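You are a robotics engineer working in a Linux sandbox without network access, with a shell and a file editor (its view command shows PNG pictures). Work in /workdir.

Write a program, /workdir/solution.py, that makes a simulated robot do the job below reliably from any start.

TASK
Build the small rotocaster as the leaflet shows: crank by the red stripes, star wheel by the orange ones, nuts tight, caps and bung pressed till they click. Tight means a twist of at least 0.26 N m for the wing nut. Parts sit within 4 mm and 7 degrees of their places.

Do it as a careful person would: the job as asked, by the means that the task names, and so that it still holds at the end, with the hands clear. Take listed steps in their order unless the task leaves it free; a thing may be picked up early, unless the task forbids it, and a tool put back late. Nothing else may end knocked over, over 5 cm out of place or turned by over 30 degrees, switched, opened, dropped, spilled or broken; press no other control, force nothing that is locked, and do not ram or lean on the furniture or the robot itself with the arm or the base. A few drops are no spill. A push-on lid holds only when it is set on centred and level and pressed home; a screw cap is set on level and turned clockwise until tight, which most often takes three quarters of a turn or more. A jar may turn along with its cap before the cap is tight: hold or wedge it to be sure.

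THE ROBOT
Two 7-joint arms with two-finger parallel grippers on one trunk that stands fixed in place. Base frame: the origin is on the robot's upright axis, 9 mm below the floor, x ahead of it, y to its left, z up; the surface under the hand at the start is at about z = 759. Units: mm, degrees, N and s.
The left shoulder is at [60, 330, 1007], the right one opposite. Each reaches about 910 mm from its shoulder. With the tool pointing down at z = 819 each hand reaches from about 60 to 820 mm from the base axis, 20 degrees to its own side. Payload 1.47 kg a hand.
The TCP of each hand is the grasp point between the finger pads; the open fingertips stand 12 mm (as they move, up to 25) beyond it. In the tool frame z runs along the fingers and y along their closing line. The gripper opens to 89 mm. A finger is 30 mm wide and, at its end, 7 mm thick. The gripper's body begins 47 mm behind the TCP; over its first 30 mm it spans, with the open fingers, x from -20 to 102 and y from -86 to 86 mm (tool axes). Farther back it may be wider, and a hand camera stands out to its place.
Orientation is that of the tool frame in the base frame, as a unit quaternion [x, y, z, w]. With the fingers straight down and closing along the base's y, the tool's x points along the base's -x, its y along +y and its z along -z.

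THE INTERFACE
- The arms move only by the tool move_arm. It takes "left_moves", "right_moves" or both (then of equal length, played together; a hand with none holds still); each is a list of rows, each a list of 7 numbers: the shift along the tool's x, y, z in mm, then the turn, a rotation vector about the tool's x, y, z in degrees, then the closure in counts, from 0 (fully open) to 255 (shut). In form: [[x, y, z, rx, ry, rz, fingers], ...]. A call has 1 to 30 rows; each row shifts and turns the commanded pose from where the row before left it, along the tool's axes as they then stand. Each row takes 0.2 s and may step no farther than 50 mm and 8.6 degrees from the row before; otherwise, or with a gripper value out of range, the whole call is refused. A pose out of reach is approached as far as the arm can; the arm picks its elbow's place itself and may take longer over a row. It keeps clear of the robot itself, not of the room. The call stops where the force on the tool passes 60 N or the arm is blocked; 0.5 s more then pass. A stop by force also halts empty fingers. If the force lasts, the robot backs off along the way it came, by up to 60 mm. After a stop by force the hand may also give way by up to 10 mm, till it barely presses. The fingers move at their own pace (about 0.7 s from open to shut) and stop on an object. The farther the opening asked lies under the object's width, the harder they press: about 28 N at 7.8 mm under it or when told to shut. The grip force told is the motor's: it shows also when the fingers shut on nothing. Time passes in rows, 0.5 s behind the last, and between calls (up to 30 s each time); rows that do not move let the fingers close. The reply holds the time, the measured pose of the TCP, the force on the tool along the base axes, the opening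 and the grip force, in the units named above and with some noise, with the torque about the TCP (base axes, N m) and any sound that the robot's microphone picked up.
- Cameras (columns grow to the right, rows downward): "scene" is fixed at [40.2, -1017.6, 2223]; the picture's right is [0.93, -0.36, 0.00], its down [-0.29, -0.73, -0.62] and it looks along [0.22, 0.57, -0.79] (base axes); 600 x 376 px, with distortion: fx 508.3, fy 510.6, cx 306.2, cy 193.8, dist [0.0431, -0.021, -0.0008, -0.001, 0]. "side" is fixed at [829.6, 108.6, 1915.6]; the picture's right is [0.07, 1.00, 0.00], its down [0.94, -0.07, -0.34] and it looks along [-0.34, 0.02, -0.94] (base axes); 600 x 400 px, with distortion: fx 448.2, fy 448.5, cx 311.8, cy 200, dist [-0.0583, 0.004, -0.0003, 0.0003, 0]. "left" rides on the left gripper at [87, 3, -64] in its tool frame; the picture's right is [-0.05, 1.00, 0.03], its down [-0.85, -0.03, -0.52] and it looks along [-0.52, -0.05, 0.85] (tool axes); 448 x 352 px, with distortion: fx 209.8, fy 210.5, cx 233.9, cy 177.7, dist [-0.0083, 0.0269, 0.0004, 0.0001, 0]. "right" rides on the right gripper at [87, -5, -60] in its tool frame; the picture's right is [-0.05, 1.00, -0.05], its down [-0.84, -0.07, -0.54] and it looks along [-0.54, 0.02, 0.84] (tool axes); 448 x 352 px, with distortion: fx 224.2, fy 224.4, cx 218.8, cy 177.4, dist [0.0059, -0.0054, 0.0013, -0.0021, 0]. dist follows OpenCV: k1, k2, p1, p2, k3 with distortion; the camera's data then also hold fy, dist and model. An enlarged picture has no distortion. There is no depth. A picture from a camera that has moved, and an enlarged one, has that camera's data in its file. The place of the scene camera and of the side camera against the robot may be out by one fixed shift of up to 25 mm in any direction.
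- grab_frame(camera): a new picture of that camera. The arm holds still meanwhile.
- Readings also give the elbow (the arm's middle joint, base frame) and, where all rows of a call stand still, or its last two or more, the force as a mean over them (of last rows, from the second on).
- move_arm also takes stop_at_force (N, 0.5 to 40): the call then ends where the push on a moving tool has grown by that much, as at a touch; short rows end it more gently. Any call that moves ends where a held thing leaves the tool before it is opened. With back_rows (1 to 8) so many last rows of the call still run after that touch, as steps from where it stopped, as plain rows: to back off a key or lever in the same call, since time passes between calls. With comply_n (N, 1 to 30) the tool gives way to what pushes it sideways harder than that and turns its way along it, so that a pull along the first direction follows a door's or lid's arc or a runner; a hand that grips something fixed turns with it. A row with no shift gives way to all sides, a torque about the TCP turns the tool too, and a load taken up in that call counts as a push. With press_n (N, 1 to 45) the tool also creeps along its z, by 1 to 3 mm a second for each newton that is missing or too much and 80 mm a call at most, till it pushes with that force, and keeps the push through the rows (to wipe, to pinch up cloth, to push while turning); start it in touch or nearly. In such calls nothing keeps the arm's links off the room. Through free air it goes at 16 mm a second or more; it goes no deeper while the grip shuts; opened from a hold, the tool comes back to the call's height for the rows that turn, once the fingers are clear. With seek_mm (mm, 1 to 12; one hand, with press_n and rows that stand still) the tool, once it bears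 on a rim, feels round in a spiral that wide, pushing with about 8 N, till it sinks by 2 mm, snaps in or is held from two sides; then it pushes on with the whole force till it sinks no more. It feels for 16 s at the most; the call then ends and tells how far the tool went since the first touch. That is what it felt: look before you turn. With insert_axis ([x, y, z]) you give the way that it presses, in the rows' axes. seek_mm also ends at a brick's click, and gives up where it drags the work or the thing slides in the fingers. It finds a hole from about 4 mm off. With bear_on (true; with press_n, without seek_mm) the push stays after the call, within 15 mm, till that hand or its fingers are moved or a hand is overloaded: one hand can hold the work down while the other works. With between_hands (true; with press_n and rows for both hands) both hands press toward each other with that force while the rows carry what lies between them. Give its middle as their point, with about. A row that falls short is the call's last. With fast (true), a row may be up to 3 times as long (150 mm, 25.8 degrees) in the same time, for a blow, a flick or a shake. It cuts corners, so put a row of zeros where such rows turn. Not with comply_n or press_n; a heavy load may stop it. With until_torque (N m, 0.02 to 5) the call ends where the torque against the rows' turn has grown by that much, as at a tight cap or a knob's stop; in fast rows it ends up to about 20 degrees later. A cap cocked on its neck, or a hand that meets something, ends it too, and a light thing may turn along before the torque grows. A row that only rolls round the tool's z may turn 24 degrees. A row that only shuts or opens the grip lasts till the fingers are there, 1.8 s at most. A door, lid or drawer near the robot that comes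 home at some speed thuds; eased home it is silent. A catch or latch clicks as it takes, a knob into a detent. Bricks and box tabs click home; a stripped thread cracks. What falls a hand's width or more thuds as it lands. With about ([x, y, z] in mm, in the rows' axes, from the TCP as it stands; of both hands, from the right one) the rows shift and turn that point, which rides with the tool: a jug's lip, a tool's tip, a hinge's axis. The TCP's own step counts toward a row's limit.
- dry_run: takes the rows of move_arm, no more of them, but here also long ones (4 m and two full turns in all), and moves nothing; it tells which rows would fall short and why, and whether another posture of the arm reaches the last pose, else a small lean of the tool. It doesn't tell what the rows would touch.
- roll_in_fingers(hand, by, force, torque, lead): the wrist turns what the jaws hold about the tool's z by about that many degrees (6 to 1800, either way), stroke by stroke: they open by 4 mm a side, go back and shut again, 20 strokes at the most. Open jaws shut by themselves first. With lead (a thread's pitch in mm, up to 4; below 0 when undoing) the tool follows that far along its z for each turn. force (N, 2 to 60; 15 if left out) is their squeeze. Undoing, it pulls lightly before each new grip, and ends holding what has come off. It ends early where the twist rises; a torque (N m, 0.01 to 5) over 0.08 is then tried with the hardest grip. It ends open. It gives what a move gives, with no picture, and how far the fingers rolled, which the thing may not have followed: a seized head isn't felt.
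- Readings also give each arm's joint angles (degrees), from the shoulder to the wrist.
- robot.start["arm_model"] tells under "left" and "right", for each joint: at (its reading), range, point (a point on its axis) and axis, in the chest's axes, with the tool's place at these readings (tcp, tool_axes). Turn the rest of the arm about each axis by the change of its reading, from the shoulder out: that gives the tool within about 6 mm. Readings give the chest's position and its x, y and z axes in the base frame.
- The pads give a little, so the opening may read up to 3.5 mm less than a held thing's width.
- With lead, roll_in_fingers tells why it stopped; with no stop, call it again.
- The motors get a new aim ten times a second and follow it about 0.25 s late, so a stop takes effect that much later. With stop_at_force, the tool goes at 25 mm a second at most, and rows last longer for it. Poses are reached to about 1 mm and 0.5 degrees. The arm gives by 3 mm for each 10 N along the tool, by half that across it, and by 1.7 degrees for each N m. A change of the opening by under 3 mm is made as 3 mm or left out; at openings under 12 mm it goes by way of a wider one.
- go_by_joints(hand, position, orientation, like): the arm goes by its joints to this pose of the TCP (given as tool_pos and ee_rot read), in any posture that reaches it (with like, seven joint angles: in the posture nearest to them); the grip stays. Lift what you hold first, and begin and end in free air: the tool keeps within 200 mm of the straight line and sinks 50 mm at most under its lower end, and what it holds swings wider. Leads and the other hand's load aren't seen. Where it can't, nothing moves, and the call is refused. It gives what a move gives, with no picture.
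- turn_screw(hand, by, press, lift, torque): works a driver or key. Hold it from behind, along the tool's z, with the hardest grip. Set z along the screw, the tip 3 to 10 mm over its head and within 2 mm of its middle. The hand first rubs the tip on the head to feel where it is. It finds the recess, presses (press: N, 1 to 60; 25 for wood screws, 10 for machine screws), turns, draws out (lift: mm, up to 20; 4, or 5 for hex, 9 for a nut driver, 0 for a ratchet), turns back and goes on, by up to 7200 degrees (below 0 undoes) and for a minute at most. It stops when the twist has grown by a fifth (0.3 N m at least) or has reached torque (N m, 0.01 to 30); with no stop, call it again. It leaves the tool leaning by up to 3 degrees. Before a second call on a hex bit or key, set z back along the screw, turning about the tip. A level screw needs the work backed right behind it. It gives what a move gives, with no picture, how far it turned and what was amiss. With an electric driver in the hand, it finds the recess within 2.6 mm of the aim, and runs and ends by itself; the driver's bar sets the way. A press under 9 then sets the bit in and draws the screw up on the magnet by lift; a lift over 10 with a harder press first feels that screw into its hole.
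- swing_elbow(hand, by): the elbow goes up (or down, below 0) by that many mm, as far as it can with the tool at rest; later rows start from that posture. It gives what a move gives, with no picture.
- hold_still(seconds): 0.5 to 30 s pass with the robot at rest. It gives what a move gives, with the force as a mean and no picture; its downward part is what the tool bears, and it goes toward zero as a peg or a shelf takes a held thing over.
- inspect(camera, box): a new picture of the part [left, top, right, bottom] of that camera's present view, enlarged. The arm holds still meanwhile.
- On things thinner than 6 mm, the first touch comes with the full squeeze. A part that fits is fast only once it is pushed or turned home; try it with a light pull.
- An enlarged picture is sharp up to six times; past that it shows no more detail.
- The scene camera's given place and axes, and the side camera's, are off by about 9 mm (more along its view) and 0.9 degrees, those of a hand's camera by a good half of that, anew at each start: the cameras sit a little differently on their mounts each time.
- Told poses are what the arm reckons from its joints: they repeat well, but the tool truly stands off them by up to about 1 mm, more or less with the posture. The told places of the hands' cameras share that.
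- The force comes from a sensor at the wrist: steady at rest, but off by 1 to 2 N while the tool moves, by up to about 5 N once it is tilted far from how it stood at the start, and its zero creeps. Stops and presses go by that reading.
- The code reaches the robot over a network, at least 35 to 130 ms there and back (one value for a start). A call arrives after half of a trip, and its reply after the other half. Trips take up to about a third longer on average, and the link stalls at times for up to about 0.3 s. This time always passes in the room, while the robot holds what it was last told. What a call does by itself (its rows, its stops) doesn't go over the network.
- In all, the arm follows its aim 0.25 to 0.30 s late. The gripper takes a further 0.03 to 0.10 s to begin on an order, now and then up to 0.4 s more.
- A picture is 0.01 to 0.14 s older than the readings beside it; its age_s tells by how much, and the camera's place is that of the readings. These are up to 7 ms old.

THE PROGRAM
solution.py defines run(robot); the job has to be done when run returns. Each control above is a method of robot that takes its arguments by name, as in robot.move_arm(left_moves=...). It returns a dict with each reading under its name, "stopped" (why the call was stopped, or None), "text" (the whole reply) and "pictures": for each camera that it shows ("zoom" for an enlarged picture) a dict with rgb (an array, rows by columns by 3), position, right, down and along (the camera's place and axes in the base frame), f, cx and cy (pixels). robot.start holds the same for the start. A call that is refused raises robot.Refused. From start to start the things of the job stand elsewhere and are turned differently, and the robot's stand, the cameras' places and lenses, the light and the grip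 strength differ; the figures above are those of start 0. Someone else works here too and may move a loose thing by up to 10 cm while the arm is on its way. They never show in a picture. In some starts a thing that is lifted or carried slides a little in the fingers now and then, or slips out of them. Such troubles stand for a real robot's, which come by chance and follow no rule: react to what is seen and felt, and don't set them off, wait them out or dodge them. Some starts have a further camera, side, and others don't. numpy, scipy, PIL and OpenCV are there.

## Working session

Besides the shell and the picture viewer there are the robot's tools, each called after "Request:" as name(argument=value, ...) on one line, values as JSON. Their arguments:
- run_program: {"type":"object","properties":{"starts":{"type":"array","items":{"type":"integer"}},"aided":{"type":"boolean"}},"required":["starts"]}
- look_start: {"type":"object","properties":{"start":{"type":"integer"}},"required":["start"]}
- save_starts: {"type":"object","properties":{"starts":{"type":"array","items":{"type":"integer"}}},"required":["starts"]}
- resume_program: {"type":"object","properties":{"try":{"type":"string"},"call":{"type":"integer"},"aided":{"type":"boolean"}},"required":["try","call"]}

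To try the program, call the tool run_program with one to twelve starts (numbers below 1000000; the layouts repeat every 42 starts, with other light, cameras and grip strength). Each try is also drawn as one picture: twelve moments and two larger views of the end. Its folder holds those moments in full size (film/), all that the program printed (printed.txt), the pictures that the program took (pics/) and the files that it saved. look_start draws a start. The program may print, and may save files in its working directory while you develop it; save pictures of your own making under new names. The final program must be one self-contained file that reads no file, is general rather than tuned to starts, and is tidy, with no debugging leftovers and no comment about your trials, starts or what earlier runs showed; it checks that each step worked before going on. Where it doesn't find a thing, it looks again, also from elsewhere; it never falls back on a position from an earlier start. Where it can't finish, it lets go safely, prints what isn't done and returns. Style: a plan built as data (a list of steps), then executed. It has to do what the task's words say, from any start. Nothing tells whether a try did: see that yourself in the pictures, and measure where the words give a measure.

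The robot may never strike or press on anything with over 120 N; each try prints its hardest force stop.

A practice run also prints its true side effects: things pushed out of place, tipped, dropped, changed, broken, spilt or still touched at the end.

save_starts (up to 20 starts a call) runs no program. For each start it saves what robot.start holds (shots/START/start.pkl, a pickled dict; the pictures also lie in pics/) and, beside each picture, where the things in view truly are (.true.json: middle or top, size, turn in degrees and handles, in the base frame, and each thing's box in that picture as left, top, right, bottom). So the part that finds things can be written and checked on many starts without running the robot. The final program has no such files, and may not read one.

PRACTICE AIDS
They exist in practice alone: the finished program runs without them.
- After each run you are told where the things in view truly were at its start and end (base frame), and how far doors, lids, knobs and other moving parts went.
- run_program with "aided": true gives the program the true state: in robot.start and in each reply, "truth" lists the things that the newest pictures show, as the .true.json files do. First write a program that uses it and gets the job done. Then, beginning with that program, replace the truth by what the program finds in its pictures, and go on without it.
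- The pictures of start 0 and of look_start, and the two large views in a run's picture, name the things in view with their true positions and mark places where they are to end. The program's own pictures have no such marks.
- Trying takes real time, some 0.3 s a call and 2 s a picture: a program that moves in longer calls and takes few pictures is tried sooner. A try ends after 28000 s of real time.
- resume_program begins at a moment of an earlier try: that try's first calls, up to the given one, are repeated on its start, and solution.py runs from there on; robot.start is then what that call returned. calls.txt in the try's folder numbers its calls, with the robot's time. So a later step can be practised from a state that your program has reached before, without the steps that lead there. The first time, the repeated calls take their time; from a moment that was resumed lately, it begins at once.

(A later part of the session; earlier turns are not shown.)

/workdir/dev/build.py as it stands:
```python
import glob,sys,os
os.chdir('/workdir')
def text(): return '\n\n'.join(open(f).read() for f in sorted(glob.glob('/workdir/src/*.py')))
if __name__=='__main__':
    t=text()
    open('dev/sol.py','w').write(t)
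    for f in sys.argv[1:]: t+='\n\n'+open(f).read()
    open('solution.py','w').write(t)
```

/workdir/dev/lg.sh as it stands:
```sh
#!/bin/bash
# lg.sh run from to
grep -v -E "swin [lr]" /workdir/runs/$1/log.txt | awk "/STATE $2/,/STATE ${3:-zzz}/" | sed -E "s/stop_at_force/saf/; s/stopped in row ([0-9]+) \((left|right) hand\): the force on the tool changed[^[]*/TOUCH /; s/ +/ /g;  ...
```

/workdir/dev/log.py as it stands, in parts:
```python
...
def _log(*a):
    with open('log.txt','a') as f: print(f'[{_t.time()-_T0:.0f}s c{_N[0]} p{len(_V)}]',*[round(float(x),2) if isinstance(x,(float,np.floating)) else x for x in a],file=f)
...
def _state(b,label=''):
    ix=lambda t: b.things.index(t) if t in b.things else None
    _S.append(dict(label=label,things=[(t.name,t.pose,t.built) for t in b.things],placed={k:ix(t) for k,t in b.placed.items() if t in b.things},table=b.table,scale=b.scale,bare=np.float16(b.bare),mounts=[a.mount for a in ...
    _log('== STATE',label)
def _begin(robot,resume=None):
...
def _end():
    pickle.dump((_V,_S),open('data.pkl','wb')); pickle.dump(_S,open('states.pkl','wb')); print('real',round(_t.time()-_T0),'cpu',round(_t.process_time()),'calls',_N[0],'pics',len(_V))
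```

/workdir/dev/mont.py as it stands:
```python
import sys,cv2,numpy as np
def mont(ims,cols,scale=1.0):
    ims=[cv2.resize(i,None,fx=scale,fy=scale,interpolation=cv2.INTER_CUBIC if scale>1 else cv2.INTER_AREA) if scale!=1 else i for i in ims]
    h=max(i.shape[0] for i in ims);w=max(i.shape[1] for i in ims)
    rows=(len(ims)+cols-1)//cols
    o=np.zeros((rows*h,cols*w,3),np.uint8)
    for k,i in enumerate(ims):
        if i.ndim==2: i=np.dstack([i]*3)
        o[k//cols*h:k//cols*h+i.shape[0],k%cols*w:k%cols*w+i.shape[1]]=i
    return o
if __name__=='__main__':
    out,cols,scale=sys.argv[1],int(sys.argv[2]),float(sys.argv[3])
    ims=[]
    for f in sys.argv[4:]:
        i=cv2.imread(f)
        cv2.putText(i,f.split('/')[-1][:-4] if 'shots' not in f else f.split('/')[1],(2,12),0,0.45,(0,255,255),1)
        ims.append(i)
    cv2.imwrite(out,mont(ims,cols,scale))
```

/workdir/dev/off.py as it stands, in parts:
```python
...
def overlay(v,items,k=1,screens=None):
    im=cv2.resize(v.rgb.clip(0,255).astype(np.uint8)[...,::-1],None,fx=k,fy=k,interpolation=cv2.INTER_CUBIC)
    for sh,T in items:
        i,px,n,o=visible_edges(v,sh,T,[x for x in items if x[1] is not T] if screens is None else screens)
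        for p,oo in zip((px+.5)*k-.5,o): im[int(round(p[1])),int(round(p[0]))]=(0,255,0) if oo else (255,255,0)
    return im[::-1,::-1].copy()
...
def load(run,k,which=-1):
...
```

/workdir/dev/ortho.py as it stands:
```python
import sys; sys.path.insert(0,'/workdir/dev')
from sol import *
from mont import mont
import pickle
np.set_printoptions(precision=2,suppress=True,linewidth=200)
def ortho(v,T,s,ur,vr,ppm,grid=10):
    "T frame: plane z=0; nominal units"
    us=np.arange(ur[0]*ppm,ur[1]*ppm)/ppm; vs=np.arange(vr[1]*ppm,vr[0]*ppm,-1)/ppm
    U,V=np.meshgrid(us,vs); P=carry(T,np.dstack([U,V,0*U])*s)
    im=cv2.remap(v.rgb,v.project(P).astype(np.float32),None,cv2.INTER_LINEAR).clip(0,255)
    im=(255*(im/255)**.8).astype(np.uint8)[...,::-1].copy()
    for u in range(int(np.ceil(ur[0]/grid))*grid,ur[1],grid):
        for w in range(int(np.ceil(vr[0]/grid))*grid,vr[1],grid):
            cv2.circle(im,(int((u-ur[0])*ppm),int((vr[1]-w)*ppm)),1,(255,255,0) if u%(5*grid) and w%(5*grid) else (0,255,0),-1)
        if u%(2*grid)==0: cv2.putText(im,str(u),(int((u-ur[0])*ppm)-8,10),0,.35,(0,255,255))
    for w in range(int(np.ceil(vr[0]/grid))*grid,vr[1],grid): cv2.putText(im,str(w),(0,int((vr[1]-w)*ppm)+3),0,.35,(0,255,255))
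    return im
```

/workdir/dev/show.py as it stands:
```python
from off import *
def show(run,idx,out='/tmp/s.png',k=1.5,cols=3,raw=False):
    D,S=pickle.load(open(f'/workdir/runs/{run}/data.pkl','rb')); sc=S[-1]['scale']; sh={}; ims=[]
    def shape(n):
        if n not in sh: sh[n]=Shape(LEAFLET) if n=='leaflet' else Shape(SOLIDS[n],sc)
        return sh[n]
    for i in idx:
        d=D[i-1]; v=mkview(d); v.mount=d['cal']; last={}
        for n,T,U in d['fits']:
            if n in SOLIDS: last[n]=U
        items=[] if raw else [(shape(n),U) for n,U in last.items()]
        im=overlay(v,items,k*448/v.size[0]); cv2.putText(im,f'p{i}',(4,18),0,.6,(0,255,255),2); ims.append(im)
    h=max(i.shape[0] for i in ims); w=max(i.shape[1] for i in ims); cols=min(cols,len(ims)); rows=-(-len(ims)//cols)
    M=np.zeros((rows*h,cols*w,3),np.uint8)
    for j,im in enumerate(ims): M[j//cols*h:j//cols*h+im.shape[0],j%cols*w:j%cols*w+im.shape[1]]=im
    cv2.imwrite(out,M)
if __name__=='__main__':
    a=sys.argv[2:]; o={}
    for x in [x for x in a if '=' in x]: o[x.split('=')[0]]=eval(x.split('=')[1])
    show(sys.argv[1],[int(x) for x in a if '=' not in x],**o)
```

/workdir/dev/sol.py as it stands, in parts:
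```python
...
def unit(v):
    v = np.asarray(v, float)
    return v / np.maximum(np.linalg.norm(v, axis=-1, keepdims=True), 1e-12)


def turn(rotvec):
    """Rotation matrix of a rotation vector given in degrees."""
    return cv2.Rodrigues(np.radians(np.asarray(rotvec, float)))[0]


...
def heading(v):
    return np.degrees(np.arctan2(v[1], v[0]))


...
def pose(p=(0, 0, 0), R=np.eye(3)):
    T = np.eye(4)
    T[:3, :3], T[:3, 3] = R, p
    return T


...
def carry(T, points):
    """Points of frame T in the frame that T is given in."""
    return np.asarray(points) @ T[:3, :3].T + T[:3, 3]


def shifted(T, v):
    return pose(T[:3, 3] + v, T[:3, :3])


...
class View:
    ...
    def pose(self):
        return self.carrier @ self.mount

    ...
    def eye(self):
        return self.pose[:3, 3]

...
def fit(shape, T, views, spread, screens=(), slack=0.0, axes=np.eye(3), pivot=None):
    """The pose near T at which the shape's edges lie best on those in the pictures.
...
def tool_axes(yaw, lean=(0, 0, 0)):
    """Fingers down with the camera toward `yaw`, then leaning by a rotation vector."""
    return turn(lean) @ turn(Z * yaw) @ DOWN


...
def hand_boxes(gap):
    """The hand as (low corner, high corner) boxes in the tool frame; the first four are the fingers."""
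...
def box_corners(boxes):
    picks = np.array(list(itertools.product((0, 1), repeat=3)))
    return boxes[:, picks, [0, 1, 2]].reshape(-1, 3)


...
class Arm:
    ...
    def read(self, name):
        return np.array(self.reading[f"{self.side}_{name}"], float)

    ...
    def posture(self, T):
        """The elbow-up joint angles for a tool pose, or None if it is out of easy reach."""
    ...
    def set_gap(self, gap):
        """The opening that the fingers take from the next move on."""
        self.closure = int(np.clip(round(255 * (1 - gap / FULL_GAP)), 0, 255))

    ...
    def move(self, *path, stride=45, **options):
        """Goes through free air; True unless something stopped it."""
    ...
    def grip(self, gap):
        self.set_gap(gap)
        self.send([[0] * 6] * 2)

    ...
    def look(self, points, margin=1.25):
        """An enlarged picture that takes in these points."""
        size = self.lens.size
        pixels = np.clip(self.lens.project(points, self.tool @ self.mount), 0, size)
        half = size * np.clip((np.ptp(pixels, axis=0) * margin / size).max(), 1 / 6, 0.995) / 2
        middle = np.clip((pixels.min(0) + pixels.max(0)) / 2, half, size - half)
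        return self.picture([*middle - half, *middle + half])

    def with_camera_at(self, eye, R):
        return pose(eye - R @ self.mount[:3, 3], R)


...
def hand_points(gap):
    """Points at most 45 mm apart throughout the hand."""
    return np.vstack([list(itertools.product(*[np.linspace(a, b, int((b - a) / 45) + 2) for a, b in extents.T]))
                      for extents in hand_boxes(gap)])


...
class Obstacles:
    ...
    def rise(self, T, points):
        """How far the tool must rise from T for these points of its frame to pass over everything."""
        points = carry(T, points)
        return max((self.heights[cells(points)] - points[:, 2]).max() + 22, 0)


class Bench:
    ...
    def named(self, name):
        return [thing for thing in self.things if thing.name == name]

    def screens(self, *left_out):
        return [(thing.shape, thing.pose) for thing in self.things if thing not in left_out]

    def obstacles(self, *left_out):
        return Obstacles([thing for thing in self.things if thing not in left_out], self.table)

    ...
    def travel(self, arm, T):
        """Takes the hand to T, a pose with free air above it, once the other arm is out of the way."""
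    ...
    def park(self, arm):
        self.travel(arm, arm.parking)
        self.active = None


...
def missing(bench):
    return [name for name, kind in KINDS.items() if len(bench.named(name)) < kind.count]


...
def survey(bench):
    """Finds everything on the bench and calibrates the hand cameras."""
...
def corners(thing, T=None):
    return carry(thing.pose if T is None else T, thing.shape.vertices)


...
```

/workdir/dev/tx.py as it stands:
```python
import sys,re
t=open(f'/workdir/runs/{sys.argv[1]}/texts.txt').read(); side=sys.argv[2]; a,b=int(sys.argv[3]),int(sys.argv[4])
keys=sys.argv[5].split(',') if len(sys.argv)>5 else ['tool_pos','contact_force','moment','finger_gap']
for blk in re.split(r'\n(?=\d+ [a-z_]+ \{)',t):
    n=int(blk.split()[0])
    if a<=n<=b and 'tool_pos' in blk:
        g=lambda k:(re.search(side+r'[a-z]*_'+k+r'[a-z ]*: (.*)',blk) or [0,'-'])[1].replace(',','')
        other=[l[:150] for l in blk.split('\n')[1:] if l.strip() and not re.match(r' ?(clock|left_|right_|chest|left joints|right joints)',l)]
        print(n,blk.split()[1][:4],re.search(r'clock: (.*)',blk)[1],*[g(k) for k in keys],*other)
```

Request:
resume_program(try="011_start4", call=376)

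```text
start 4: the program ran to its end; ended at 913 s after 168 calls; force stops 0; side effects: rc bung is still touched; picture: runs/012_start4/film.png
truly, at the start (base frame, mm): caster base board middle [530.0, 176.0, 776.0], turned -177.0 degrees; upright middle [733.0, -143.0, 832.0], turned -169.0 degrees; frame rest middle [372.0, 546.0, 813.0], turned -62.0 degrees; upright middle [744.0, -200.0, 832.0], turned -169.0 degrees; frame rest middle [392.0, 630.0, 813.0], turned -41.0 degrees; striker peg middle [831.0, -396.0, 778.0], turned 99.0 degrees; outer frame middle [794.0, 514.0, 769.0], turned -67.0 degrees; inner frame middle [401.0, 373.0, 789.0], turned -88.0 degrees; star wheel middle [646.0, -322.0, 776.0], turned 107.0 degrees; crank middle [442.0, -497.0, 764.0], turned 144.0 degrees; lower mould half middle [751.0, -38.0, 768.0], turned -21.0 degrees; upper mould half middle [402.0, -307.0, 766.0], turned 131.0 degrees; clamp batten middle [462.0, -114.0, 760.0], turned 53.0 degrees; blue bearing cap middle [358.0, -115.0, 762.0], turned -105.0 degrees; blue bearing cap middle [467.0, -212.0, 762.0], turned -138.0 degrees; black bearing cap middle [651.0, -62.0, 762.0], turned 137.0 degrees
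truly, at the end (base frame, mm): caster base board middle [526.0, 227.0, 776.0], turned -176.0 degrees; upright middle [652.0, 235.0, 833.0], turned -86.0 degrees; frame rest middle [530.0, 161.0, 822.0], turned 4.0 degrees; upright middle [399.0, 219.0, 833.0], turned -86.0 degrees; frame rest middle [522.0, 293.0, 822.0], turned -176.0 degrees; outer frame middle [516.0, 226.0, 893.0], turned -176.0 degrees; inner frame middle [526.0, 238.0, 913.0], turned -176.0 degrees; star wheel middle [520.0, 326.0, 897.0], turned -176.0 degrees; crank middle [360.0, 242.0, 895.0], turned -176.0 degrees; lower mould half middle [527.0, 228.0, 898.0], turned 4.0 degrees; upper mould half middle [527.0, 228.0, 917.0], turned -176.0 degrees; clamp batten middle [525.0, 238.0, 933.0], turned 15.0 degrees; blue bearing cap middle [358.0, -115.0, 762.0], turned -105.0 degrees; blue bearing cap middle [399.0, 219.0, 904.0], turned 93.0 degrees; black bearing cap middle [651.0, -62.0, 762.0], turned 137.0 degrees; black bearing cap middle [532.0, 151.0, 904.0], turned -176.0 degrees
cent call last):
  File "solution.py", line 1638, in run
    take(b,t,p); home,way=insert(b,step,p); arm=p.arm
                          ~~~~~~^^^^^^^^^^
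  File "solution.py", line 1521, in insert
    sight_build(bench, arm)
    ~~~~~~~~~~~^^^^^^^^^^^^
  File "solution.py", line 1453, in sight_build
    raise Trouble("the board isn't where it was")
<run_path>.Trouble: the board isn't where it was

real 500 cpu 6 calls 544 pics 23
```

```bash
cd /workdir && dev/lg.sh 012_start4 lower | grep -v "saf: 7} -> \[" | sed -E 's/, about: [^}]*//'
```

```text
[c376 p0] == STATE lower mould
[c376 p0] plan right 8.22 [15, 15] 52.26
[c378 p1] fit lower mould [0.21 -0.51 0.06] [0.02 0. -0.08] sup 0.96
[c387 p2] fit lower mould [-0.67 0.41 1.39] [-0.05 3.54 0.15] sup 0.89
[c388 p3] fit board [0.14 4.42 0.07] [-0.16 -0. 0.59] sup 0.7
[c390 p4] fit lower mould [-0.01 -0. 0.02] [0.03 -0.01 0.04] sup 0.92
[c390 p4] fit inner frame [1.12 0.53 0.13] [0.01 0.03 -0.] sup 0.9
[c395 p4] move r {saf: 4} -> TOUCH [533.4 168.9 924.3] F [0.1 0. 0.7] M [0.04 0.04 0.] g 52.8
[c395 p4] LEFT -0.1 of 7.77
[c396 p4] move r {press_n: 4} -> [533.3 168.9 924.5] F [-0.1 -0.4 3.5] M [0.09 0.19 0.02] g 52.8
[c397 p4] pressed 4 left 0.1
[c398 p4] move r {press_n: 8} -> [533.3 168.8 924.3] F [-0.7 -1.3 7.2] M [-0.04 0.27 0.02] g 52.8
[c399 p4] pressed 8 left -0.1
[c400 p4] move r {press_n: 12} -> [533.4 169.1 924.3] F [-1.6 -1.9 10.9] M [-0.16 0.35 0.03] g 52.8
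[c401 p4] pressed 12 left -0.1
[c405 p5] fit lower mould [-0.35 0.37 -0.08] [0.07 0.02 0.14] sup 0.96
[c405 p5] IN HOST [-0.84 0.4 6.01] [-0.16 0.04 -0.07]
[c405 p5] == STATE upper mould
[c405 p5] plan left 1.24 [7, 8] 52.26
[c409 p6] fit upper mould [-0.15 0.24 -0.02] [-0.02 -0. 0.12] sup 0.95
[c416 p7] fit upper mould [-0.53 -0.24 0.65] [0.11 -0.2 -0.11] sup 0.93
[c417 p8] fit board [-0.66 0.95 -0.09] [0.01 0. -0.1] sup 0.81
[c419 p9] fit upper mould [0.01 0.02 -0.01] [0.1 0.03 -0.05] sup 0.95
[c419 p9] fit lower mould [-0.07 -0.81 -1.33] [0.01 0.02 -0.08] sup 0.73
[c423 p9] move l {saf: 4} -> TOUCH [524. 167.6 936.3] F [0. 0.5 0.5] M [-0.1 -0.09 -0.01] g 52.4
[c423 p9] LEFT -1.15 of 5.83
[c424 p9] move l {press_n: 4} -> [524.4 167.4 936.1] F [-1.3 0.8 4.] M [-0.15 -0.08 -0.02] g 52.4
[c425 p9] pressed 4 left -1.35
[c426 p9] move l {press_n: 8} -> [524.6 166.9 935.8] F [-1.8 1.6 7.3] M [-0.25 0.01 -0.04] g 52.4
[c427 p9] pressed 8 left -1.64
[c428 p9] move l {press_n: 12} -> [524.6 166.9 935.7] F [-2.5 1.6 12.1] M [-0.11 0.18 -0.02] g 52.4
[c429 p9] pressed 12 left -1.74
[c433 p10] fit upper mould [0.05 -0.05 -0.45] [0.03 0.07 0.09] sup 0.96
[c433 p10] IN HOST [0.02 -0.53 21.91] [0.12 0.05 0.06]
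[c433 p10] == STATE batten
[c433 p10] plan left 1.99 [0, 0] 31.08
[c435 p11] fit batten [-0.28 -0.67 0.] [0. 0. 0.09] sup 0.94
[c443 p12] fit batten [-0.12 0.04 0.75] [0.03 -0.37 0.07] sup 0.89
[c444 p13] fit board [-1.88 -0.58 -0.] [0. -0. 0.08] sup 0.63
[c446 p14] fit batten [0.1 -0.07 -0.27] [0.02 0.31 -0.01] sup 0.9
[c446 p14] fit inner frame [3.22 -0.29 -0.09] [-0. 0.01 0.05] sup 0.79
[c448 p14] move l {saf: 4} -> TOUCH [526. 168. 956.8] F [-0.3 0.7 0.7] M [-0.13 -0.11 0.] g 31.2
[c448 p14] LEFT 0.5 of 18.45
[c449 p14] move l {press_n: 4} -> [526.3 167.9 956.7] F [-1.1 1.1 3.6] M [-0.16 -0.06 0.] g 31.2
[c450 p14] pressed 4 left 0.4
[c451 p14] move l {press_n: 8} -> [526.1 167.9 956.6] F [-2.3 1.5 7.7] M [-0.22 -0.02 -0.02] g 31.2
[c452 p14] pressed 8 left 0.3
[c453 p14] move l {press_n: 12} -> [526.2 167.8 956.6] F [-2.3 1.6 12.6] M [-0.2 0.14 -0.01] g 31.2
[c454 p14] pressed 12 left 0.3
[c458 p15] fit batten [-0.28 0.21 -0.53] [-0.13 0.21 0.03] sup 0.91
[c458 p15] IN HOST [-3.77 0.34 50.78] [0.09 0.38 0.]
[c458 p15] == STATE first wing nut
[c458 p15] plan left 0.1 [0, 0] 3.11
[c461 p16] fit wing nut [0.46 0.27 -0.] [-0.02 0.02 -3.91] sup 0.87
[c468 p17] fit wing nut [0.52 -0.1 1.27] [-0.05 5.76 -0.02] sup 0.66
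[c469 p18] fit board [2.57 -0.83 0.01] [0. -0. -0.27] sup 0.65
[c471 p19] fit wing nut [0.26 -0.09 0.08] [-0.03 1.01 -0.01] sup 0.62
[c471 p19] fit inner frame [1.27 0.61 -0.39] [0.02 0. 0.27] sup 0.94
[c473 p19] move l {saf: 4} -> TOUCH [480.6 165.2 983.9] F [-0.6 0.9 0.3] M [-0.12 -0.07 0.02] g 3.2
[c473 p19] LEFT 8.13 of 8.74
[c474 p19] move l {press_n: 4} -> [480.3 165.2 983.8] F [0.3 0.5 3.] M [-0.15 -0.07 0.] g 3.2
[c475 p19] pressed 4 left 8.03
[c475 p19] == STATE nut on
[c476 p19] move l {press_n: 4, until_torque: 0.3} -> [483. 168.6 983.4] F [0.1 1.7 4.] M [-0.1 -0.14 0.01] g 3.2
[c476 p19] left 7.63 [190.0, -150.0]
[c477 p19] move l {press_n: 4, until_torque: 0.3} -> [485.5 165.7 982.8] F [0.5 1.1 3.1] M [-0.07 -0.1 0.01] g 3.2
[c477 p19] left 7.03 [100.0, -240.0]
[c482 p19] regrip 3.2 [-0.28 0.69 0.29]
[c483 p19] move l {press_n: 4, until_torque: 0.3} -> [483.5 169.3 977.8] F [-0.1 1.2 2.7] M [-0.12 -0.05 0.01] g 3.2
[c483 p19] left 2.03 [190.0, -150.0]
[c484 p19] move l {press_n: 4, until_torque: 0.3} -> [484.5 163.1 976.7] F [-1.7 -2. 4.8] M [-0.17 0.02 0.04] g 3.2
[c484 p19] left 0.93 [100.0, -240.0]
[c489 p19] regrip 0.0 [-0.34 0.76 0.3]
[c490 p19] move l {press_n: 4, until_torque: 0.3} -> [481. 168.6 970.2] F [-0.1 0.1 4.4] M [-0.15 -0.1 0.02] g 0.0
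[c490 p19] left -5.57 [190.0, -150.0]
[c491 p19] move l {press_n: 4, until_torque: 0.3} -> [484. 165.9 969.9] F [-0.1 -0.2 3.5] M [-0.13 -0.1 0.01] g 0.0
[c491 p19] left -5.87 [100.0, -240.0]
[c496 p19] regrip 5.6 [-0.43 0.37 0.18]
[c497 p19] move l {press_n: 4, until_torque: 0.3} -> [480.5 166.2 964.9] F [-3.9 -1.3 6.3] M [-0.1 -0.08 0.02] g 6.0
[c497 p19] left -10.87 [190.0, -150.0]
[c498 p19] move l {press_n: 4, until_torque: 0.3} -> [482.5 166.8 964.2] F [-1.7 0.7 4.4] M [-0.12 -0.09 0.06] g 5.6
[c498 p19] left -11.57 [100.0, -240.0]
[c503 p19] regrip 0.0 [-0.48 0.96 1.29]
[c504 p19] move l {press_n: 4, until_torque: 0.3} -> [478.3 167.9 950.9] F [-0.7 0.7 0.3] M [-0.11 -0.1 0.01] g 0.0
[c504 p19] left -24.87 [190.0, -150.0]
[c505 p19] move l {press_n: 4, until_torque: 0.3} -> [479.8 166.4 940.] F [-0.5 0.9 0.2] M [-0.13 -0.07 0.01] g 0.0
[c505 p19] left -35.77 [100.0, -240.0]
[c510 p19] regrip 0.0 [-0.32 -0.11 0.55]
[c511 p19] move l {press_n: 4, until_torque: 0.3} -> [478.9 164.7 932.] F [-0.4 0.9 0.5] M [-0.14 -0.07 0.01] g 0.0
[c511 p19] left -43.77 [190.0, -150.0]
[c512 p19] move l {press_n: 4, until_torque: 0.3} -> [476. 164.2 930.4] F [-0.3 2.2 5.2] M [-0.07 -0.16 0.03] g 0.0
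[c512 p19] left -45.37 [100.0, -240.0]
[c517 p19] regrip 0.0 [-0.57 -0.01 0.26]
[c518 p19] move l {press_n: 4, until_torque: 0.3} -> [479. 164. 929.1] F [-0.6 1.3 3.3] M [-0.09 -0.09 0.02] g 0.0
[c518 p19] left -46.67 [190.0, -150.0]
[c519 p19] move l {press_n: 4, until_torque: 0.3} -> [475.1 163.7 930.6] F [0.4 1. 2.7] M [-0.05 -0.07 0.02] g 0.0
[c519 p19] left -45.17 [100.0, -240.0]
[c524 p19] regrip 11.6 [-0.75 4.33 1.6]
[c525 p19] move l {press_n: 4, until_torque: 0.3} -> stopped in row 2 (left hand): the torque grew by the amount asked; the commanded pose is now the
[c525 p19] left -45.17 [190.0, -150.0]
[c526 p19] M [-0.11 -0.06 0.02]
[c530 p20] fit wing nut [-0.27 -0.94 -1.1] [-0.19 0.56 -0.03] sup 0.4
[c530 p20] IN HOST [52.79 -0.31 60.76] [0.85 -0.32 174.82]
[c530 p20] == STATE bung
[c530 p20] plan right 5.81 [7, 8] 17.48
[c535 p21] fit bung [-0.16 -0.27 -0.02] [0.09 -0. -0.7] sup 0.84
[c543 p22] fit bung [1.82 0.47 -2.21] [-0.01 1.45 0.] sup 0.85
[c544 p23] fit board [3.09 2.39 0.41] [0.08 0. -0.63] sup 0.42
[c544 p23] Traceback (most recent call last):
 File "solution.py", line 1638, in run
 take(b,t,p); home,way=insert(b,step,p); arm=p.arm
 ~~~~~~^^^^^^^^^^
 File "solution.py", line 1521, in insert
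 sight_build(bench, arm)
 ~~~~~~~~~~~^^^^^^^^^^^^
 File "solution.py", line 1453, in sight_build
 raise Trouble("the board isnt where it was")
<run_path>.Trouble: the board isnt where it was

[c544 p23] == STATE end
```

```bash
cd /workdir/dev && python3 show.py 012_start4 15 16 17 19 20 21 22 23 k=1.05 cols=4; python3 tx.py 012_start4 l 475 490; python3 tx.py 012_start4 l 524 533;  python3 tx.py 012_start4 r 532 543 | cut -c1-100
```

```text
475 move 801.3 [480.3 165.2 983.8] [-0.6 1.0 2.7] [-0.14 -0.06 0.02] 3.2
476 move 803.2 [483.0 168.6 983.4] [0.1 1.7 4.0] [-0.1 -0.14 0.01] 3.2
477 move 805.1 [485.5 165.7 982.8] [0.5 1.1 3.1] [-0.07 -0.1 0.01] 3.2
478 move 806.5 [484.7 165.4 981.7] [-0.5 0.6 0.2] [-0.11 -0.08 0.01] 50.4
479 move 807.6 [484.3 164.5 980.9] [-0.6 0.7 0.2] [-0.11 -0.08 0.0] 50.4
480 move 809.9 [484.0 164.5 981.0] [-0.4 0.7 0.2] [-0.11 -0.06 0.01] 50.4
481 move 810.9 [478.1 166.1 980.4] [-0.3 0.6 0.2] [-0.11 -0.05 0.01] 50.4
482 move 812.4 [478.1 166.1 980.6] [-0.2 0.7 0.3] [-0.12 -0.04 0.02] 3.2
483 move 814.3 [483.5 169.3 977.8] [-0.1 1.2 2.7] [-0.12 -0.05 0.01] 3.2
484 move 816.1 [484.5 163.1 976.7] [-1.7 -2.0 4.8] [-0.17 0.02 0.04] 3.2
485 move 818.1 [484.0 163.2 976.7] [-0.5 0.6 0.2] [-0.11 -0.08 0.01] 50.0
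486 move 819.1 [485.1 165.1 974.8] [-0.6 0.7 0.0] [-0.11 -0.09 0.0] 50.0
487 move 821.5 [484.7 164.9 975.3] [-0.3 0.8 0.4] [-0.14 -0.04 0.02] 50.0
488 move 822.6 [478.7 165.4 974.5] [-0.4 0.8 0.2] [-0.13 -0.06 0.02] 50.0
489 move 824.0 [478.7 165.2 974.6] [-0.4 0.8 0.3] [-0.13 -0.07 0.02] 0.0
490 move 825.9 [481.0 168.6 970.2] [-0.1 0.1 4.4] [-0.15 -0.1 0.02] 0.0
524 move 880.4 [478.5 168.1 928.3] [-0.6 4.9 1.8] [-0.02 -0.07 0.13] 11.6
525 move 881.4 [478.8 167.9 930.6] [-1.7 0.0 3.9] [-0.09 -0.09 0.0] 0.0 stopped in row 2 (left hand): the torque grew by the amount asked; the commanded pose is now the measured one
526 move 882.7 [478.7 168.0 930.5] [-1.1 0.2 3.2] [-0.11 -0.06 0.02] 0.0
527 move 884.2 [478.8 168.2 930.8] [-0.9 0.0 4.4] [-0.06 -0.11 -0.01] 22.0
528 move 885.6 [478.4 169.1 948.5] [-0.4 0.7 0.2] [-0.12 -0.07 0.01] 22.0
529 move 886.9 [478.5 169.2 1005.7] [-0.6 0.4 0.2] [-0.07 -0.1 0.0] 22.0
531 move 892.8 [259.5 620.3 1119.0] [-0.4 0.4 0.4] [-0.09 -0.07 0.0] 22.0
532 swin 893.9 [259.8 619.8 1118.8] [-0.3 0.4 0.2] [-0.08 -0.04 0.0] 22.0 left hand out of reach, approached as far as the arm can: row 1
533 move 898.8 [259.7 620.0 1119.1] [-0.7 0.6 0.2] [-0.1 -0.1 -0.01] 22.0
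532 swin 893.9 [259.3 -619.3 1121.1] [0.1 -0.2 0.1] [0.04 0.02 0.0] 74.8 left hand out of reach, app
533 move 898.8 [763.3 -316.0 875.9] [0.2 -0.2 0.4] [0.02 0.02 0.01] 47.6
534 swin 900.1 [762.9 -316.7 875.7] [-0.2 -0.1 -0.3] [0.03 -0.03 0.0] 47.6 right hand out of reach, 
536 move 901.5 [762.6 -316.5 839.0] [-0.2 -0.2 0.5] [0.03 -0.03 0.0] 37.6
537 move 902.5 [762.4 -316.6 840.4] [0.0 -0.6 0.1] [0.09 0.0 0.01] 37.6
538 move 903.6 [762.4 -316.7 840.2] [-0.1 -0.4 0.3] [0.06 -0.01 0.0] 37.6
539 move 905.5 [762.3 -316.9 819.0] [0.0 -0.5 0.4] [0.08 0.0 0.01] 37.6
540 move 906.9 [762.1 -317.1 819.1] [0.0 0.0 0.4] [0.08 0.02 0.01] 17.6
541 move 908.4 [762.9 -316.9 849.7] [0.0 -0.6 0.6] [0.08 0.01 0.0] 17.6
542 move 912.7 [523.1 166.6 1025.6] [0.1 -0.4 0.4] [0.05 0.02 0.01] 17.6
```

View /tmp/s.png

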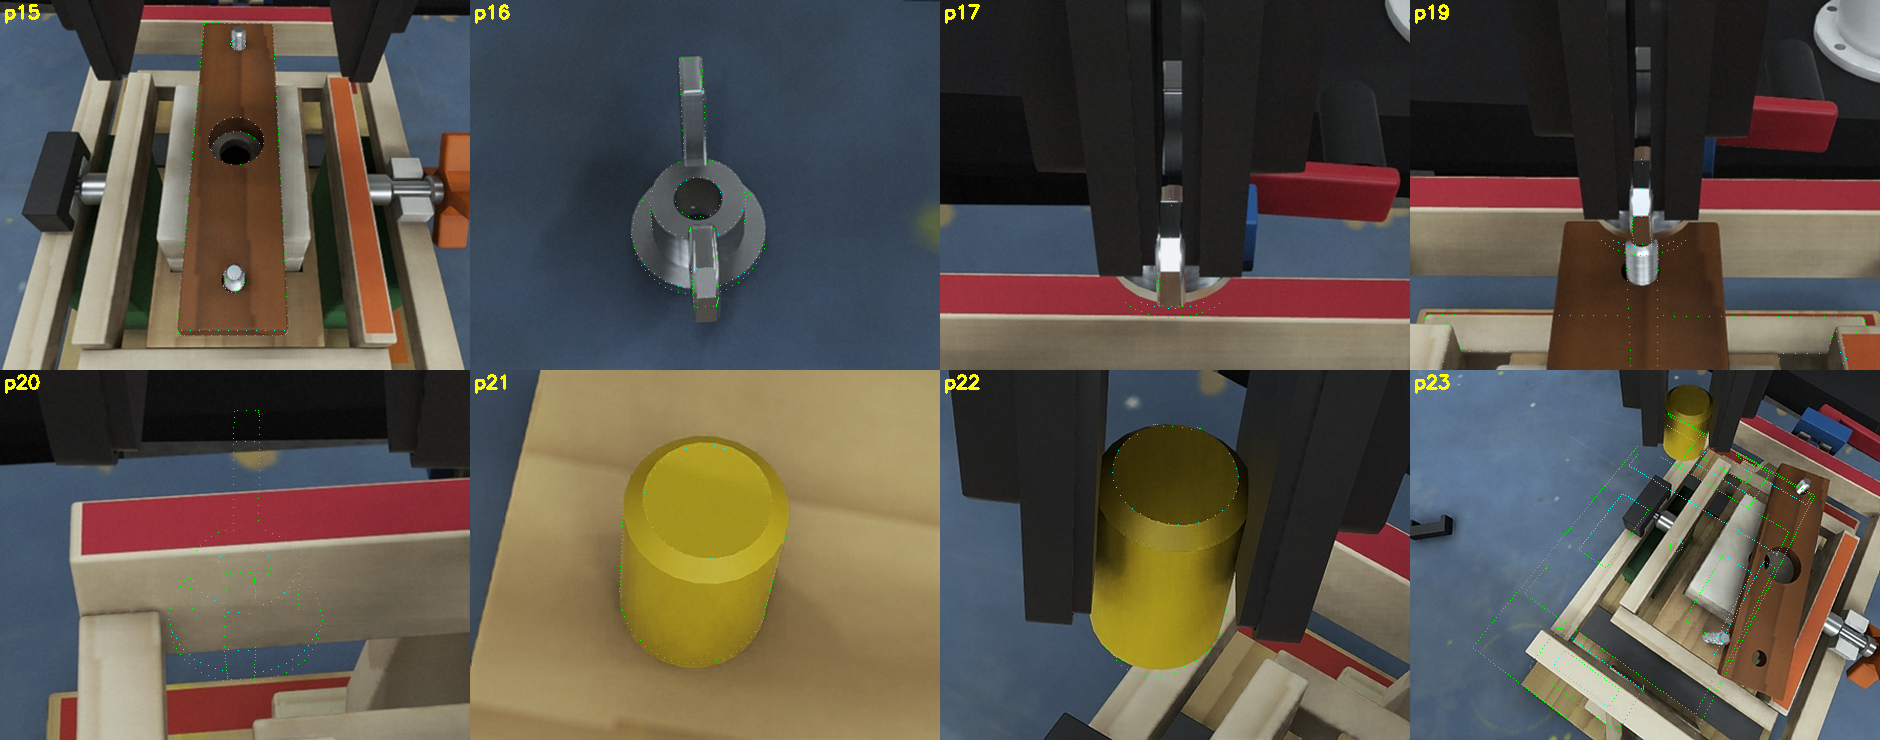

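```bash
cd /workdir && cat dev/dimfit.py; cat > dev/t4.py <<'EOF'
def run(robot):
    b=_begin(robot)
    try:
        survey(b); _state(b,'surveyed'); print(b.scale,b.table,missing(b))
        for name in ('wing nut','bung','inner frame'):
            best=[]
            for t in b.named(name):
                for arm in b.arms:
                    P=[]; ob=b.obstacles(); aimed=t.middle if name!='inner frame' else carry(t.pose,np.array([50,0,55])*b.scale)
                    for yaw,lean in ((0,-20),(90,20),(135,0),(180,15),(-90,30),(-45,10)):
                        R=turn(Z*(heading(t.pose[:3,0])+yaw))@tool_axes(0,Y*lean)
                        T=arm.with_camera_at(aimed-160*R@unit([-0.42,0,1]),R); T=shifted(T,Z*ob.rise(T,hand_points(0)))
                        if arm.posture(T) is not None and arm.posture(shifted(T,Z*50)) is not None: P.append(T)
                    best.append((len(P),arm,t,P,aimed))
            n,arm,t,P,aimed=max(best,key=lambda x:x[0]); arm.set_gap(0)
            for T in P:
                b.travel(arm,T); arm.look(corners(t) if name!='inner frame' else aimed+20*np.vstack([np.eye(3),-np.eye(3)]),1.3); _log('VIEW',name,b.things.index(t))
        for arm in b.arms:
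            b.park(arm); arm.move(pose((400,arm.outward*450,b.table+260),arm.aim[:3,:3]))
            for g in (88.8,45,14):
                arm.grip(g); arm.look(carry(arm.tool,box_corners(hand_boxes(arm.gap)[:2])),1.15); _log('FINGERS',arm.side,arm.gap)
    except Exception: _log(_tb.format_exc()); print(_tb.format_exc()[-400:])
    finally: _state(b,'end'); _end()
EOF
python3 dev/build.py dev/log.py dev/t4.py && python3 -c "import solution"
```

```text
import sys; sys.path.insert(0,'/workdir/dev')
from ortho import *
from types import SimpleNamespace as NS
def load(run):
    st,sh=pickle.load(open(f'/workdir/runs/{run}/shots.pkl','rb'))
    told={h:inverse(pose(st[h+'_tool_pos'],Rotation.from_quat(st[h+'_ee_rot']).as_matrix()))@camera_pose(st['pictures'][h]) for h in('left','right')}
    V=[]
    for s in sh:
        v=View(s['pic'],camera_pose(s['pic'])@inverse(told[s['hand']]),told[s['hand']]); v.hand=s['hand']; v.name=s['name']; V.append(v)
    return V,told
def ends(solids):
    e=[x[:2] for s in solids for x in s.edges()]
    return np.array(e)
def dimfit(model,d,free,V,T,s,posefree=(0,1,5),mounts=False,sfree=False,reaches=(12,8,6,4,3,3,2,2),viewfree=0,screens=lambda v:(),sig=3,pp=False):
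    d=dict(d); free=free.split() if isinstance(free,str) else free; d0=dict(d)
    hands=sorted({v.hand for v in V}) if mounts else []
    c0=[v.carrier.copy() for v in V]; voff=np.zeros((len(V),3))
    for reach in reaches:
        sh=Shape(model(NS(**d)),s); M=[]
        for v in V:
            i,px,n,o=visible_edges(v,sh,T,screens(v)); off,c=find_edges(v,px,n,reach); k=c>3
            M.append((i[k],(px+n*off[:,None])[k],n[k],np.minimum(c[k]/15,1)))
        nf=len(free); N=nf+len(posefree)+1+6*len(hands)+(3*len(V) if viewfree else 0)
        E0=ends(model(NS(**d)))
        def unpack(x):
            dd=dict(d)
            for k,xx in zip(free,x): dd[k]+=xx
            tw=np.zeros(6); tw[list(posefree)]=x[nf:nf+len(posefree)]; o=nf+len(posefree)
            return dd,nudged(T,tw),s*(1+x[o]*.01*sfree),{h:x[o+1+6*j:o+7+6*j] for j,h in enumerate(hands)},(x[-3*len(V):].reshape(-1,3) if viewfree else 0*voff)
        def res(x):
            dd,TT,ss,mm,vo=unpack(x); E=(ends(model(NS(**dd))) if np.any(x[:nf]) else E0)[sh.index]
            P=carry(TT,ss*(E[:,0]+sh.share[:,None]*(E[:,1]-E[:,0])))
            return np.concatenate([((v.project(P[i],shifted(v.carrier,o)@nudged(v.mount,mm.get(v.hand,np.zeros(6))))-t)*n).sum(1) for v,o,(i,t,n,w) in zip(V,vo,M)])
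        r=res(np.zeros(N)); J=np.array([(res(np.eye(N)[j]*1e-4)-r)/1e-4 for j in range(N)]).T
        w0=np.concatenate([m[3] for m in M]); x=np.zeros(N)
        pri=np.full(N,1e-3); pri[:nf]=1/sig**2; x0=np.zeros(N); x0[:nf]=[d0[k]-d[k] for k in free]
        if viewfree: pri[-3*len(V):]=4/viewfree**2; x0[-3*len(V):]=-voff.ravel()
        for it in range(8):
            w=w0/(1+((r+J@x)/max(.5,reach/(2+it)))**2)**2
            H=J.T@(J*w[:,None])+np.diag(pri); x=np.linalg.solve(H,-J.T@(w*r)+pri*x0)
        d,T,s,mm,vo=unpack(x); voff+=vo
        for v,o in zip(V,vo): v.mount=nudged(v.mount,mm.get(v.hand,np.zeros(6))); v.carrier=shifted(v.carrier,o)
    sd=np.sqrt(np.diag(np.linalg.inv(H)))
    print('med res',np.median(np.abs(r+J@x)).round(2),'n',len(r),'s',round(s,4),'T',T[:3,3],rotvec(T))
    print(', '.join(f'{k}={d[k]:.2f}'+('?' if e>.4 else '') for k,e in zip(free,sd)))
    if viewfree: print('view offs rms',voff.std(0),np.abs(voff).max())
    return d,T,s
def overlay(v,sh,T,screens=(),k=1):
    im=cv2.resize(v.rgb.clip(0,255).astype(np.uint8)[...,::-1],None,fx=k,fy=k,interpolation=cv2.INTER_CUBIC)
    i,px,n,o=visible_edges(v,sh,T,screens)
    for p,oo in zip((px+.5)*k-.5,o): im[int(round(p[1])),int(round(p[0]))]=(0,255,0) if oo else (255,255,0)
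    return im[::-1,::-1].copy()
```

Request:
run_program(starts=[0,1,5], aided=true)

```text
start 0: the program ran to its end; ended at 229 s after 114 calls; force stops 0; side effects: none; picture: runs/013_start0/film.png
truly, at the start (base frame, mm): caster base board middle [487.0, 142.0, 779.0], turned -163.0 degrees; upright middle [715.0, -181.0, 833.0], turned 174.0 degrees; frame rest middle [454.0, 519.0, 815.0], turned 126.0 degrees; upright middle [709.0, -237.0, 833.0], turned 174.0 degrees; frame rest middle [395.0, 604.0, 815.0], turned -104.0 degrees; striker peg middle [780.0, -297.0, 781.0], turned -173.0 degrees; outer frame middle [644.0, 541.0, 772.0], turned 58.0 degrees; inner frame middle [340.0, 314.0, 791.0], turned -84.0 degrees; star wheel middle [648.0, -293.0, 779.0], turned 78.0 degrees; crank middle [611.0, -45.0, 768.0], turned 119.0 degrees; lower mould half middle [496.0, -390.0, 772.0], turned -109.0 degrees; upper mould half middle [368.0, -430.0, 770.0], turned 12.0 degrees; clamp batten middle [496.0, -263.0, 764.0], turned 114.0 degrees; blue bearing cap middle [560.0, -330.0, 769.0], turned -82.0 degrees; blue bearing cap middle [602.0, -143.0, 766.0], turned 155.0 degrees; black bearing cap middle [647.0, -409.0, 766.0], turned -29.0 degrees
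truly, at the end (base frame, mm): caster base board middle [487.0, 142.0, 779.0], turned -163.0 degrees; upright middle [715.0, -181.0, 833.0], turned 174.0 degrees; frame rest middle [454.0, 519.0, 815.0], turned 126.0 degrees; upright middle [709.0, -237.0, 833.0], turned 174.0 degrees; frame rest middle [395.0, 604.0, 815.0], turned -104.0 degrees; striker peg middle [780.0, -297.0, 781.0], turned -173.0 degrees; outer frame middle [644.0, 541.0, 772.0], turned 58.0 degrees; inner frame middle [340.0, 314.0, 791.0], turned -84.0 degrees; star wheel middle [648.0, -293.0, 779.0], turned 78.0 degrees; crank middle [611.0, -45.0, 768.0], turned 119.0 degrees; lower mould half middle [496.0, -390.0, 772.0], turned -109.0 degrees; upper mould half middle [368.0, -430.0, 770.0], turned 12.0 degrees; clamp batten middle [496.0, -263.0, 764.0], turned 114.0 degrees; blue bearing cap middle [560.0, -330.0, 769.0], turned -82.0 degrees; blue bearing cap middle [602.0, -143.0, 766.0], turned 155.0 degrees; black bearing cap middle [647.0, -409.0, 766.0], turned -29.0 degrees
0.9311111647344639 759.1157309421193 []
real 193 cpu 28 calls 114 pics 45

start 1: the program ran to its end; ended at 282 s after 143 calls; force stops 0; side effects: none; picture: runs/013_start1/film.png
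truly, at the start (base frame, mm): caster base board middle [493.0, 49.0, 780.0], turned -176.0 degrees; upright middle [761.0, -223.0, 842.0], turned 167.0 degrees; frame rest middle [283.0, 529.0, 821.0], turned -141.0 degrees; upright middle [747.0, -286.0, 842.0], turned 167.0 degrees; frame rest middle [384.0, 608.0, 821.0], turned 81.0 degrees; striker peg middle [276.0, -259.0, 782.0], turned -90.0 degrees; outer frame middle [629.0, 454.0, 772.0], turned -178.0 degrees; inner frame middle [355.0, 375.0, 794.0], turned 16.0 degrees; star wheel middle [733.0, -350.0, 800.0], turned 77.0 degrees; crank middle [433.0, -187.0, 767.0], turned -134.0 degrees; lower mould half middle [478.0, -514.0, 772.0], turned 158.0 degrees; upper mould half middle [659.0, -547.0, 769.0], turned 8.0 degrees; clamp batten middle [371.0, -364.0, 763.0], turned -169.0 degrees; black bearing cap middle [562.0, -234.0, 768.0], turned -59.0 degrees; black bearing cap middle [335.0, -277.0, 765.0], turned 166.0 degrees; blue bearing cap middle [627.0, -267.0, 765.0], turned -7.0 degrees
truly, at the end (base frame, mm): caster base board middle [493.0, 49.0, 780.0], turned -176.0 degrees; upright middle [761.0, -223.0, 842.0], turned 167.0 degrees; frame rest middle [283.0, 529.0, 821.0], turned -141.0 degrees; upright middle [747.0, -286.0, 842.0], turned 167.0 degrees; frame rest middle [384.0, 608.0, 821.0], turned 81.0 degrees; striker peg middle [276.0, -259.0, 782.0], turned -90.0 degrees; outer frame middle [629.0, 454.0, 772.0], turned -178.0 degrees; inner frame middle [355.0, 375.0, 794.0], turned 16.0 degrees; star wheel middle [733.0, -350.0, 800.0], turned 77.0 degrees; crank middle [433.0, -187.0, 767.0], turned -134.0 degrees; lower mould half middle [478.0, -514.0, 772.0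], turned 158.0 degrees; upper mould half middle [659.0, -547.0, 769.0], turned 8.0 degrees; clamp batten middle [371.0, -364.0, 763.0], turned -169.0 degrees; black bearing cap middle [562.0, -234.0, 768.0], turned -59.0 degrees; black bearing cap middle [335.0, -277.0, 765.0], turned 166.0 degrees; blue bearing cap middle [627.0, -267.0, 765.0], turned -7.0 degrees
1.0738872413631386 756.9348934053019 ['star wheel']
real 229 cpu 32 calls 143 pics 55

start 5: the program ran to its end; ended at 281 s after 145 calls; force stops 0; side effects: none; picture: runs/013_start5/film.png
truly, at the start (base frame, mm): caster base board middle [527.0, 69.0, 774.0], turned -103.0 degrees; upright middle [705.0, -199.0, 830.0], turned -178.0 degrees; frame rest middle [360.0, 587.0, 811.0], turned 93.0 degrees; upright middle [708.0, -257.0, 830.0], turned -178.0 degrees; frame rest middle [462.0, 592.0, 811.0], turned 164.0 degrees; striker peg middle [467.0, -423.0, 776.0], turned -9.0 degrees; outer frame middle [763.0, 518.0, 767.0], turned 110.0 degrees; inner frame middle [377.0, 336.0, 787.0], turned -126.0 degrees; star wheel middle [710.0, -316.0, 792.0], turned 92.0 degrees; crank middle [290.0, -422.0, 762.0], turned -116.0 degrees; lower mould half middle [358.0, -497.0, 766.0], turned -64.0 degrees; upper mould half middle [521.0, -328.0, 764.0], turned 61.0 degrees; clamp batten middle [333.0, -306.0, 758.0], turned -1.0 degrees; blue bearing cap middle [430.0, -280.0, 760.0], turned 109.0 degrees; blue bearing cap middle [340.0, -120.0, 760.0], turned 102.0 degrees; black bearing cap middle [476.0, -216.0, 760.0], turned -51.0 degrees
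truly, at the end (base frame, mm): caster base board middle [527.0, 69.0, 774.0], turned -103.0 degrees; upright middle [705.0, -199.0, 830.0], turned -178.0 degrees; frame rest middle [360.0, 587.0, 811.0], turned 93.0 degrees; upright middle [708.0, -257.0, 830.0], turned -178.0 degrees; frame rest middle [462.0, 592.0, 811.0], turned 164.0 degrees; striker peg middle [467.0, -423.0, 776.0], turned -9.0 degrees; outer frame middle [763.0, 518.0, 767.0], turned 110.0 degrees; inner frame middle [377.0, 336.0, 787.0], turned -126.0 degrees; star wheel middle [710.0, -316.0, 792.0], turned 92.0 degrees; crank middle [290.0, -422.0, 762.0], turned -116.0 degrees; lower mould half middle [358.0, -497.0, 766.0], turned -64.0 degrees; upper mould half middle [521.0, -328.0, 764.0], turned 61.0 degrees; clamp batten middle [333.0, -306.0, 758.0], turned -1.0 degrees; blue bearing cap middle [430.0, -280.0, 760.0], turned 109.0 degrees; blue bearing cap middle [340.0, -120.0, 760.0], turned 102.0 degrees; black bearing cap middle [476.0, -216.0, 760.0], turned -51.0 degrees
0.9656819325199384 753.1283780716566 ['star wheel']
real 226 cpu 28 calls 145 pics 54
```

```bash
cd /workdir/dev && for k in 0 1 5; do grep -E "VIEW|FINGERS" ../runs/013_start$k/log.txt | awk '{printf "%s %s%s; ", $3,$5,$NF}'; echo; done
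cat > dims.py <<'EOF'
from off import *
import off,re
src=open('dimfit.py').read(); exec(src[src.index('def ends'):src.index('def overlay')])
def views_of(k,name,run=13):
    b,L=load(run,k); V=[]
    for l in open(f'/workdir/runs/{run:03d}_start{k}/log.txt'):
        if 'VIEW '+name in l: V.append(L[int(re.search(r' p(\d+)\]',l)[1])-1]); t=b.things[int(l.split()[-1])]
    return b,t,V
EOF
python3 - <<'EOF'
from dims import *
ims=[]
for k in (0,1):
    b,t,V=views_of(k,'wing nut'); T=fit(t.shape,t.pose,V,[2,2,1,.01,.01,5],slack=4); print(T[2,3]-b.table)
    ims+=[overlay(v,[(t.shape,T)],420/v.size[0]) for v in V[:4]]
b,t,V=views_of(1,'bung'); T=fit(t.shape,t.pose,V,[2,2,2,.01,.01,5],b.screens(t),slack=4); print((T[2,3]-b.table)/b.scale); ims+=[overlay(v,[(t.shape,T)],420/v.size[0],b.screens(t)) for v in V[:2]]
b,t,V=views_of(1,'inner frame'); T=fit(t.shape,t.pose,V,[2,2,.3,.01,.01,1],b.screens(t),slack=4); ims+=[overlay(v,[(t.shape,T)],420/v.size[0]) for v in (V[1],V[4])]
cv2.imwrite('/tmp/s.png',mont(ims,4))
EOF
```

```text
p25] wing20; p26] wing20; p27] wing20; p28] wing20; p29] wing20; p30] wing20; p31] bung9; p32] bung9; p33] bung9; p34] bung9; p35] inner4; p36] inner4; p37] inner4; p38] inner4; p39] inner4; p40] left88.8; p41] left45.1; p42] left13.9; p43] right88.8; p44] right45.1; p45] right14.4; 
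p35] wing19; p36] wing19; p37] wing19; p38] wing19; p39] wing19; p40] wing19; p41] bung9; p42] bung9; p43] bung9; p44] bung9; p45] inner4; p46] inner4; p47] inner4; p48] inner4; p49] inner4; p50] left88.8; p51] left45.1; p52] left14.3; p53] right88.8; p54] right45.1; p55] right14.3; 
p35] wing19; p36] wing19; p37] wing19; p38] wing19; p39] wing19; p40] bung9; p41] bung9; p42] bung9; p43] bung9; p44] inner4; p45] inner4; p46] inner4; p47] inner4; p48] inner4; p49] left89.0; p50] left44.8; p51] left14.1; p52] right89.0; p53] right44.8; p54] right14.1; 
-0.2150269530729929
0.4425822293176225
27.829671407630098
```

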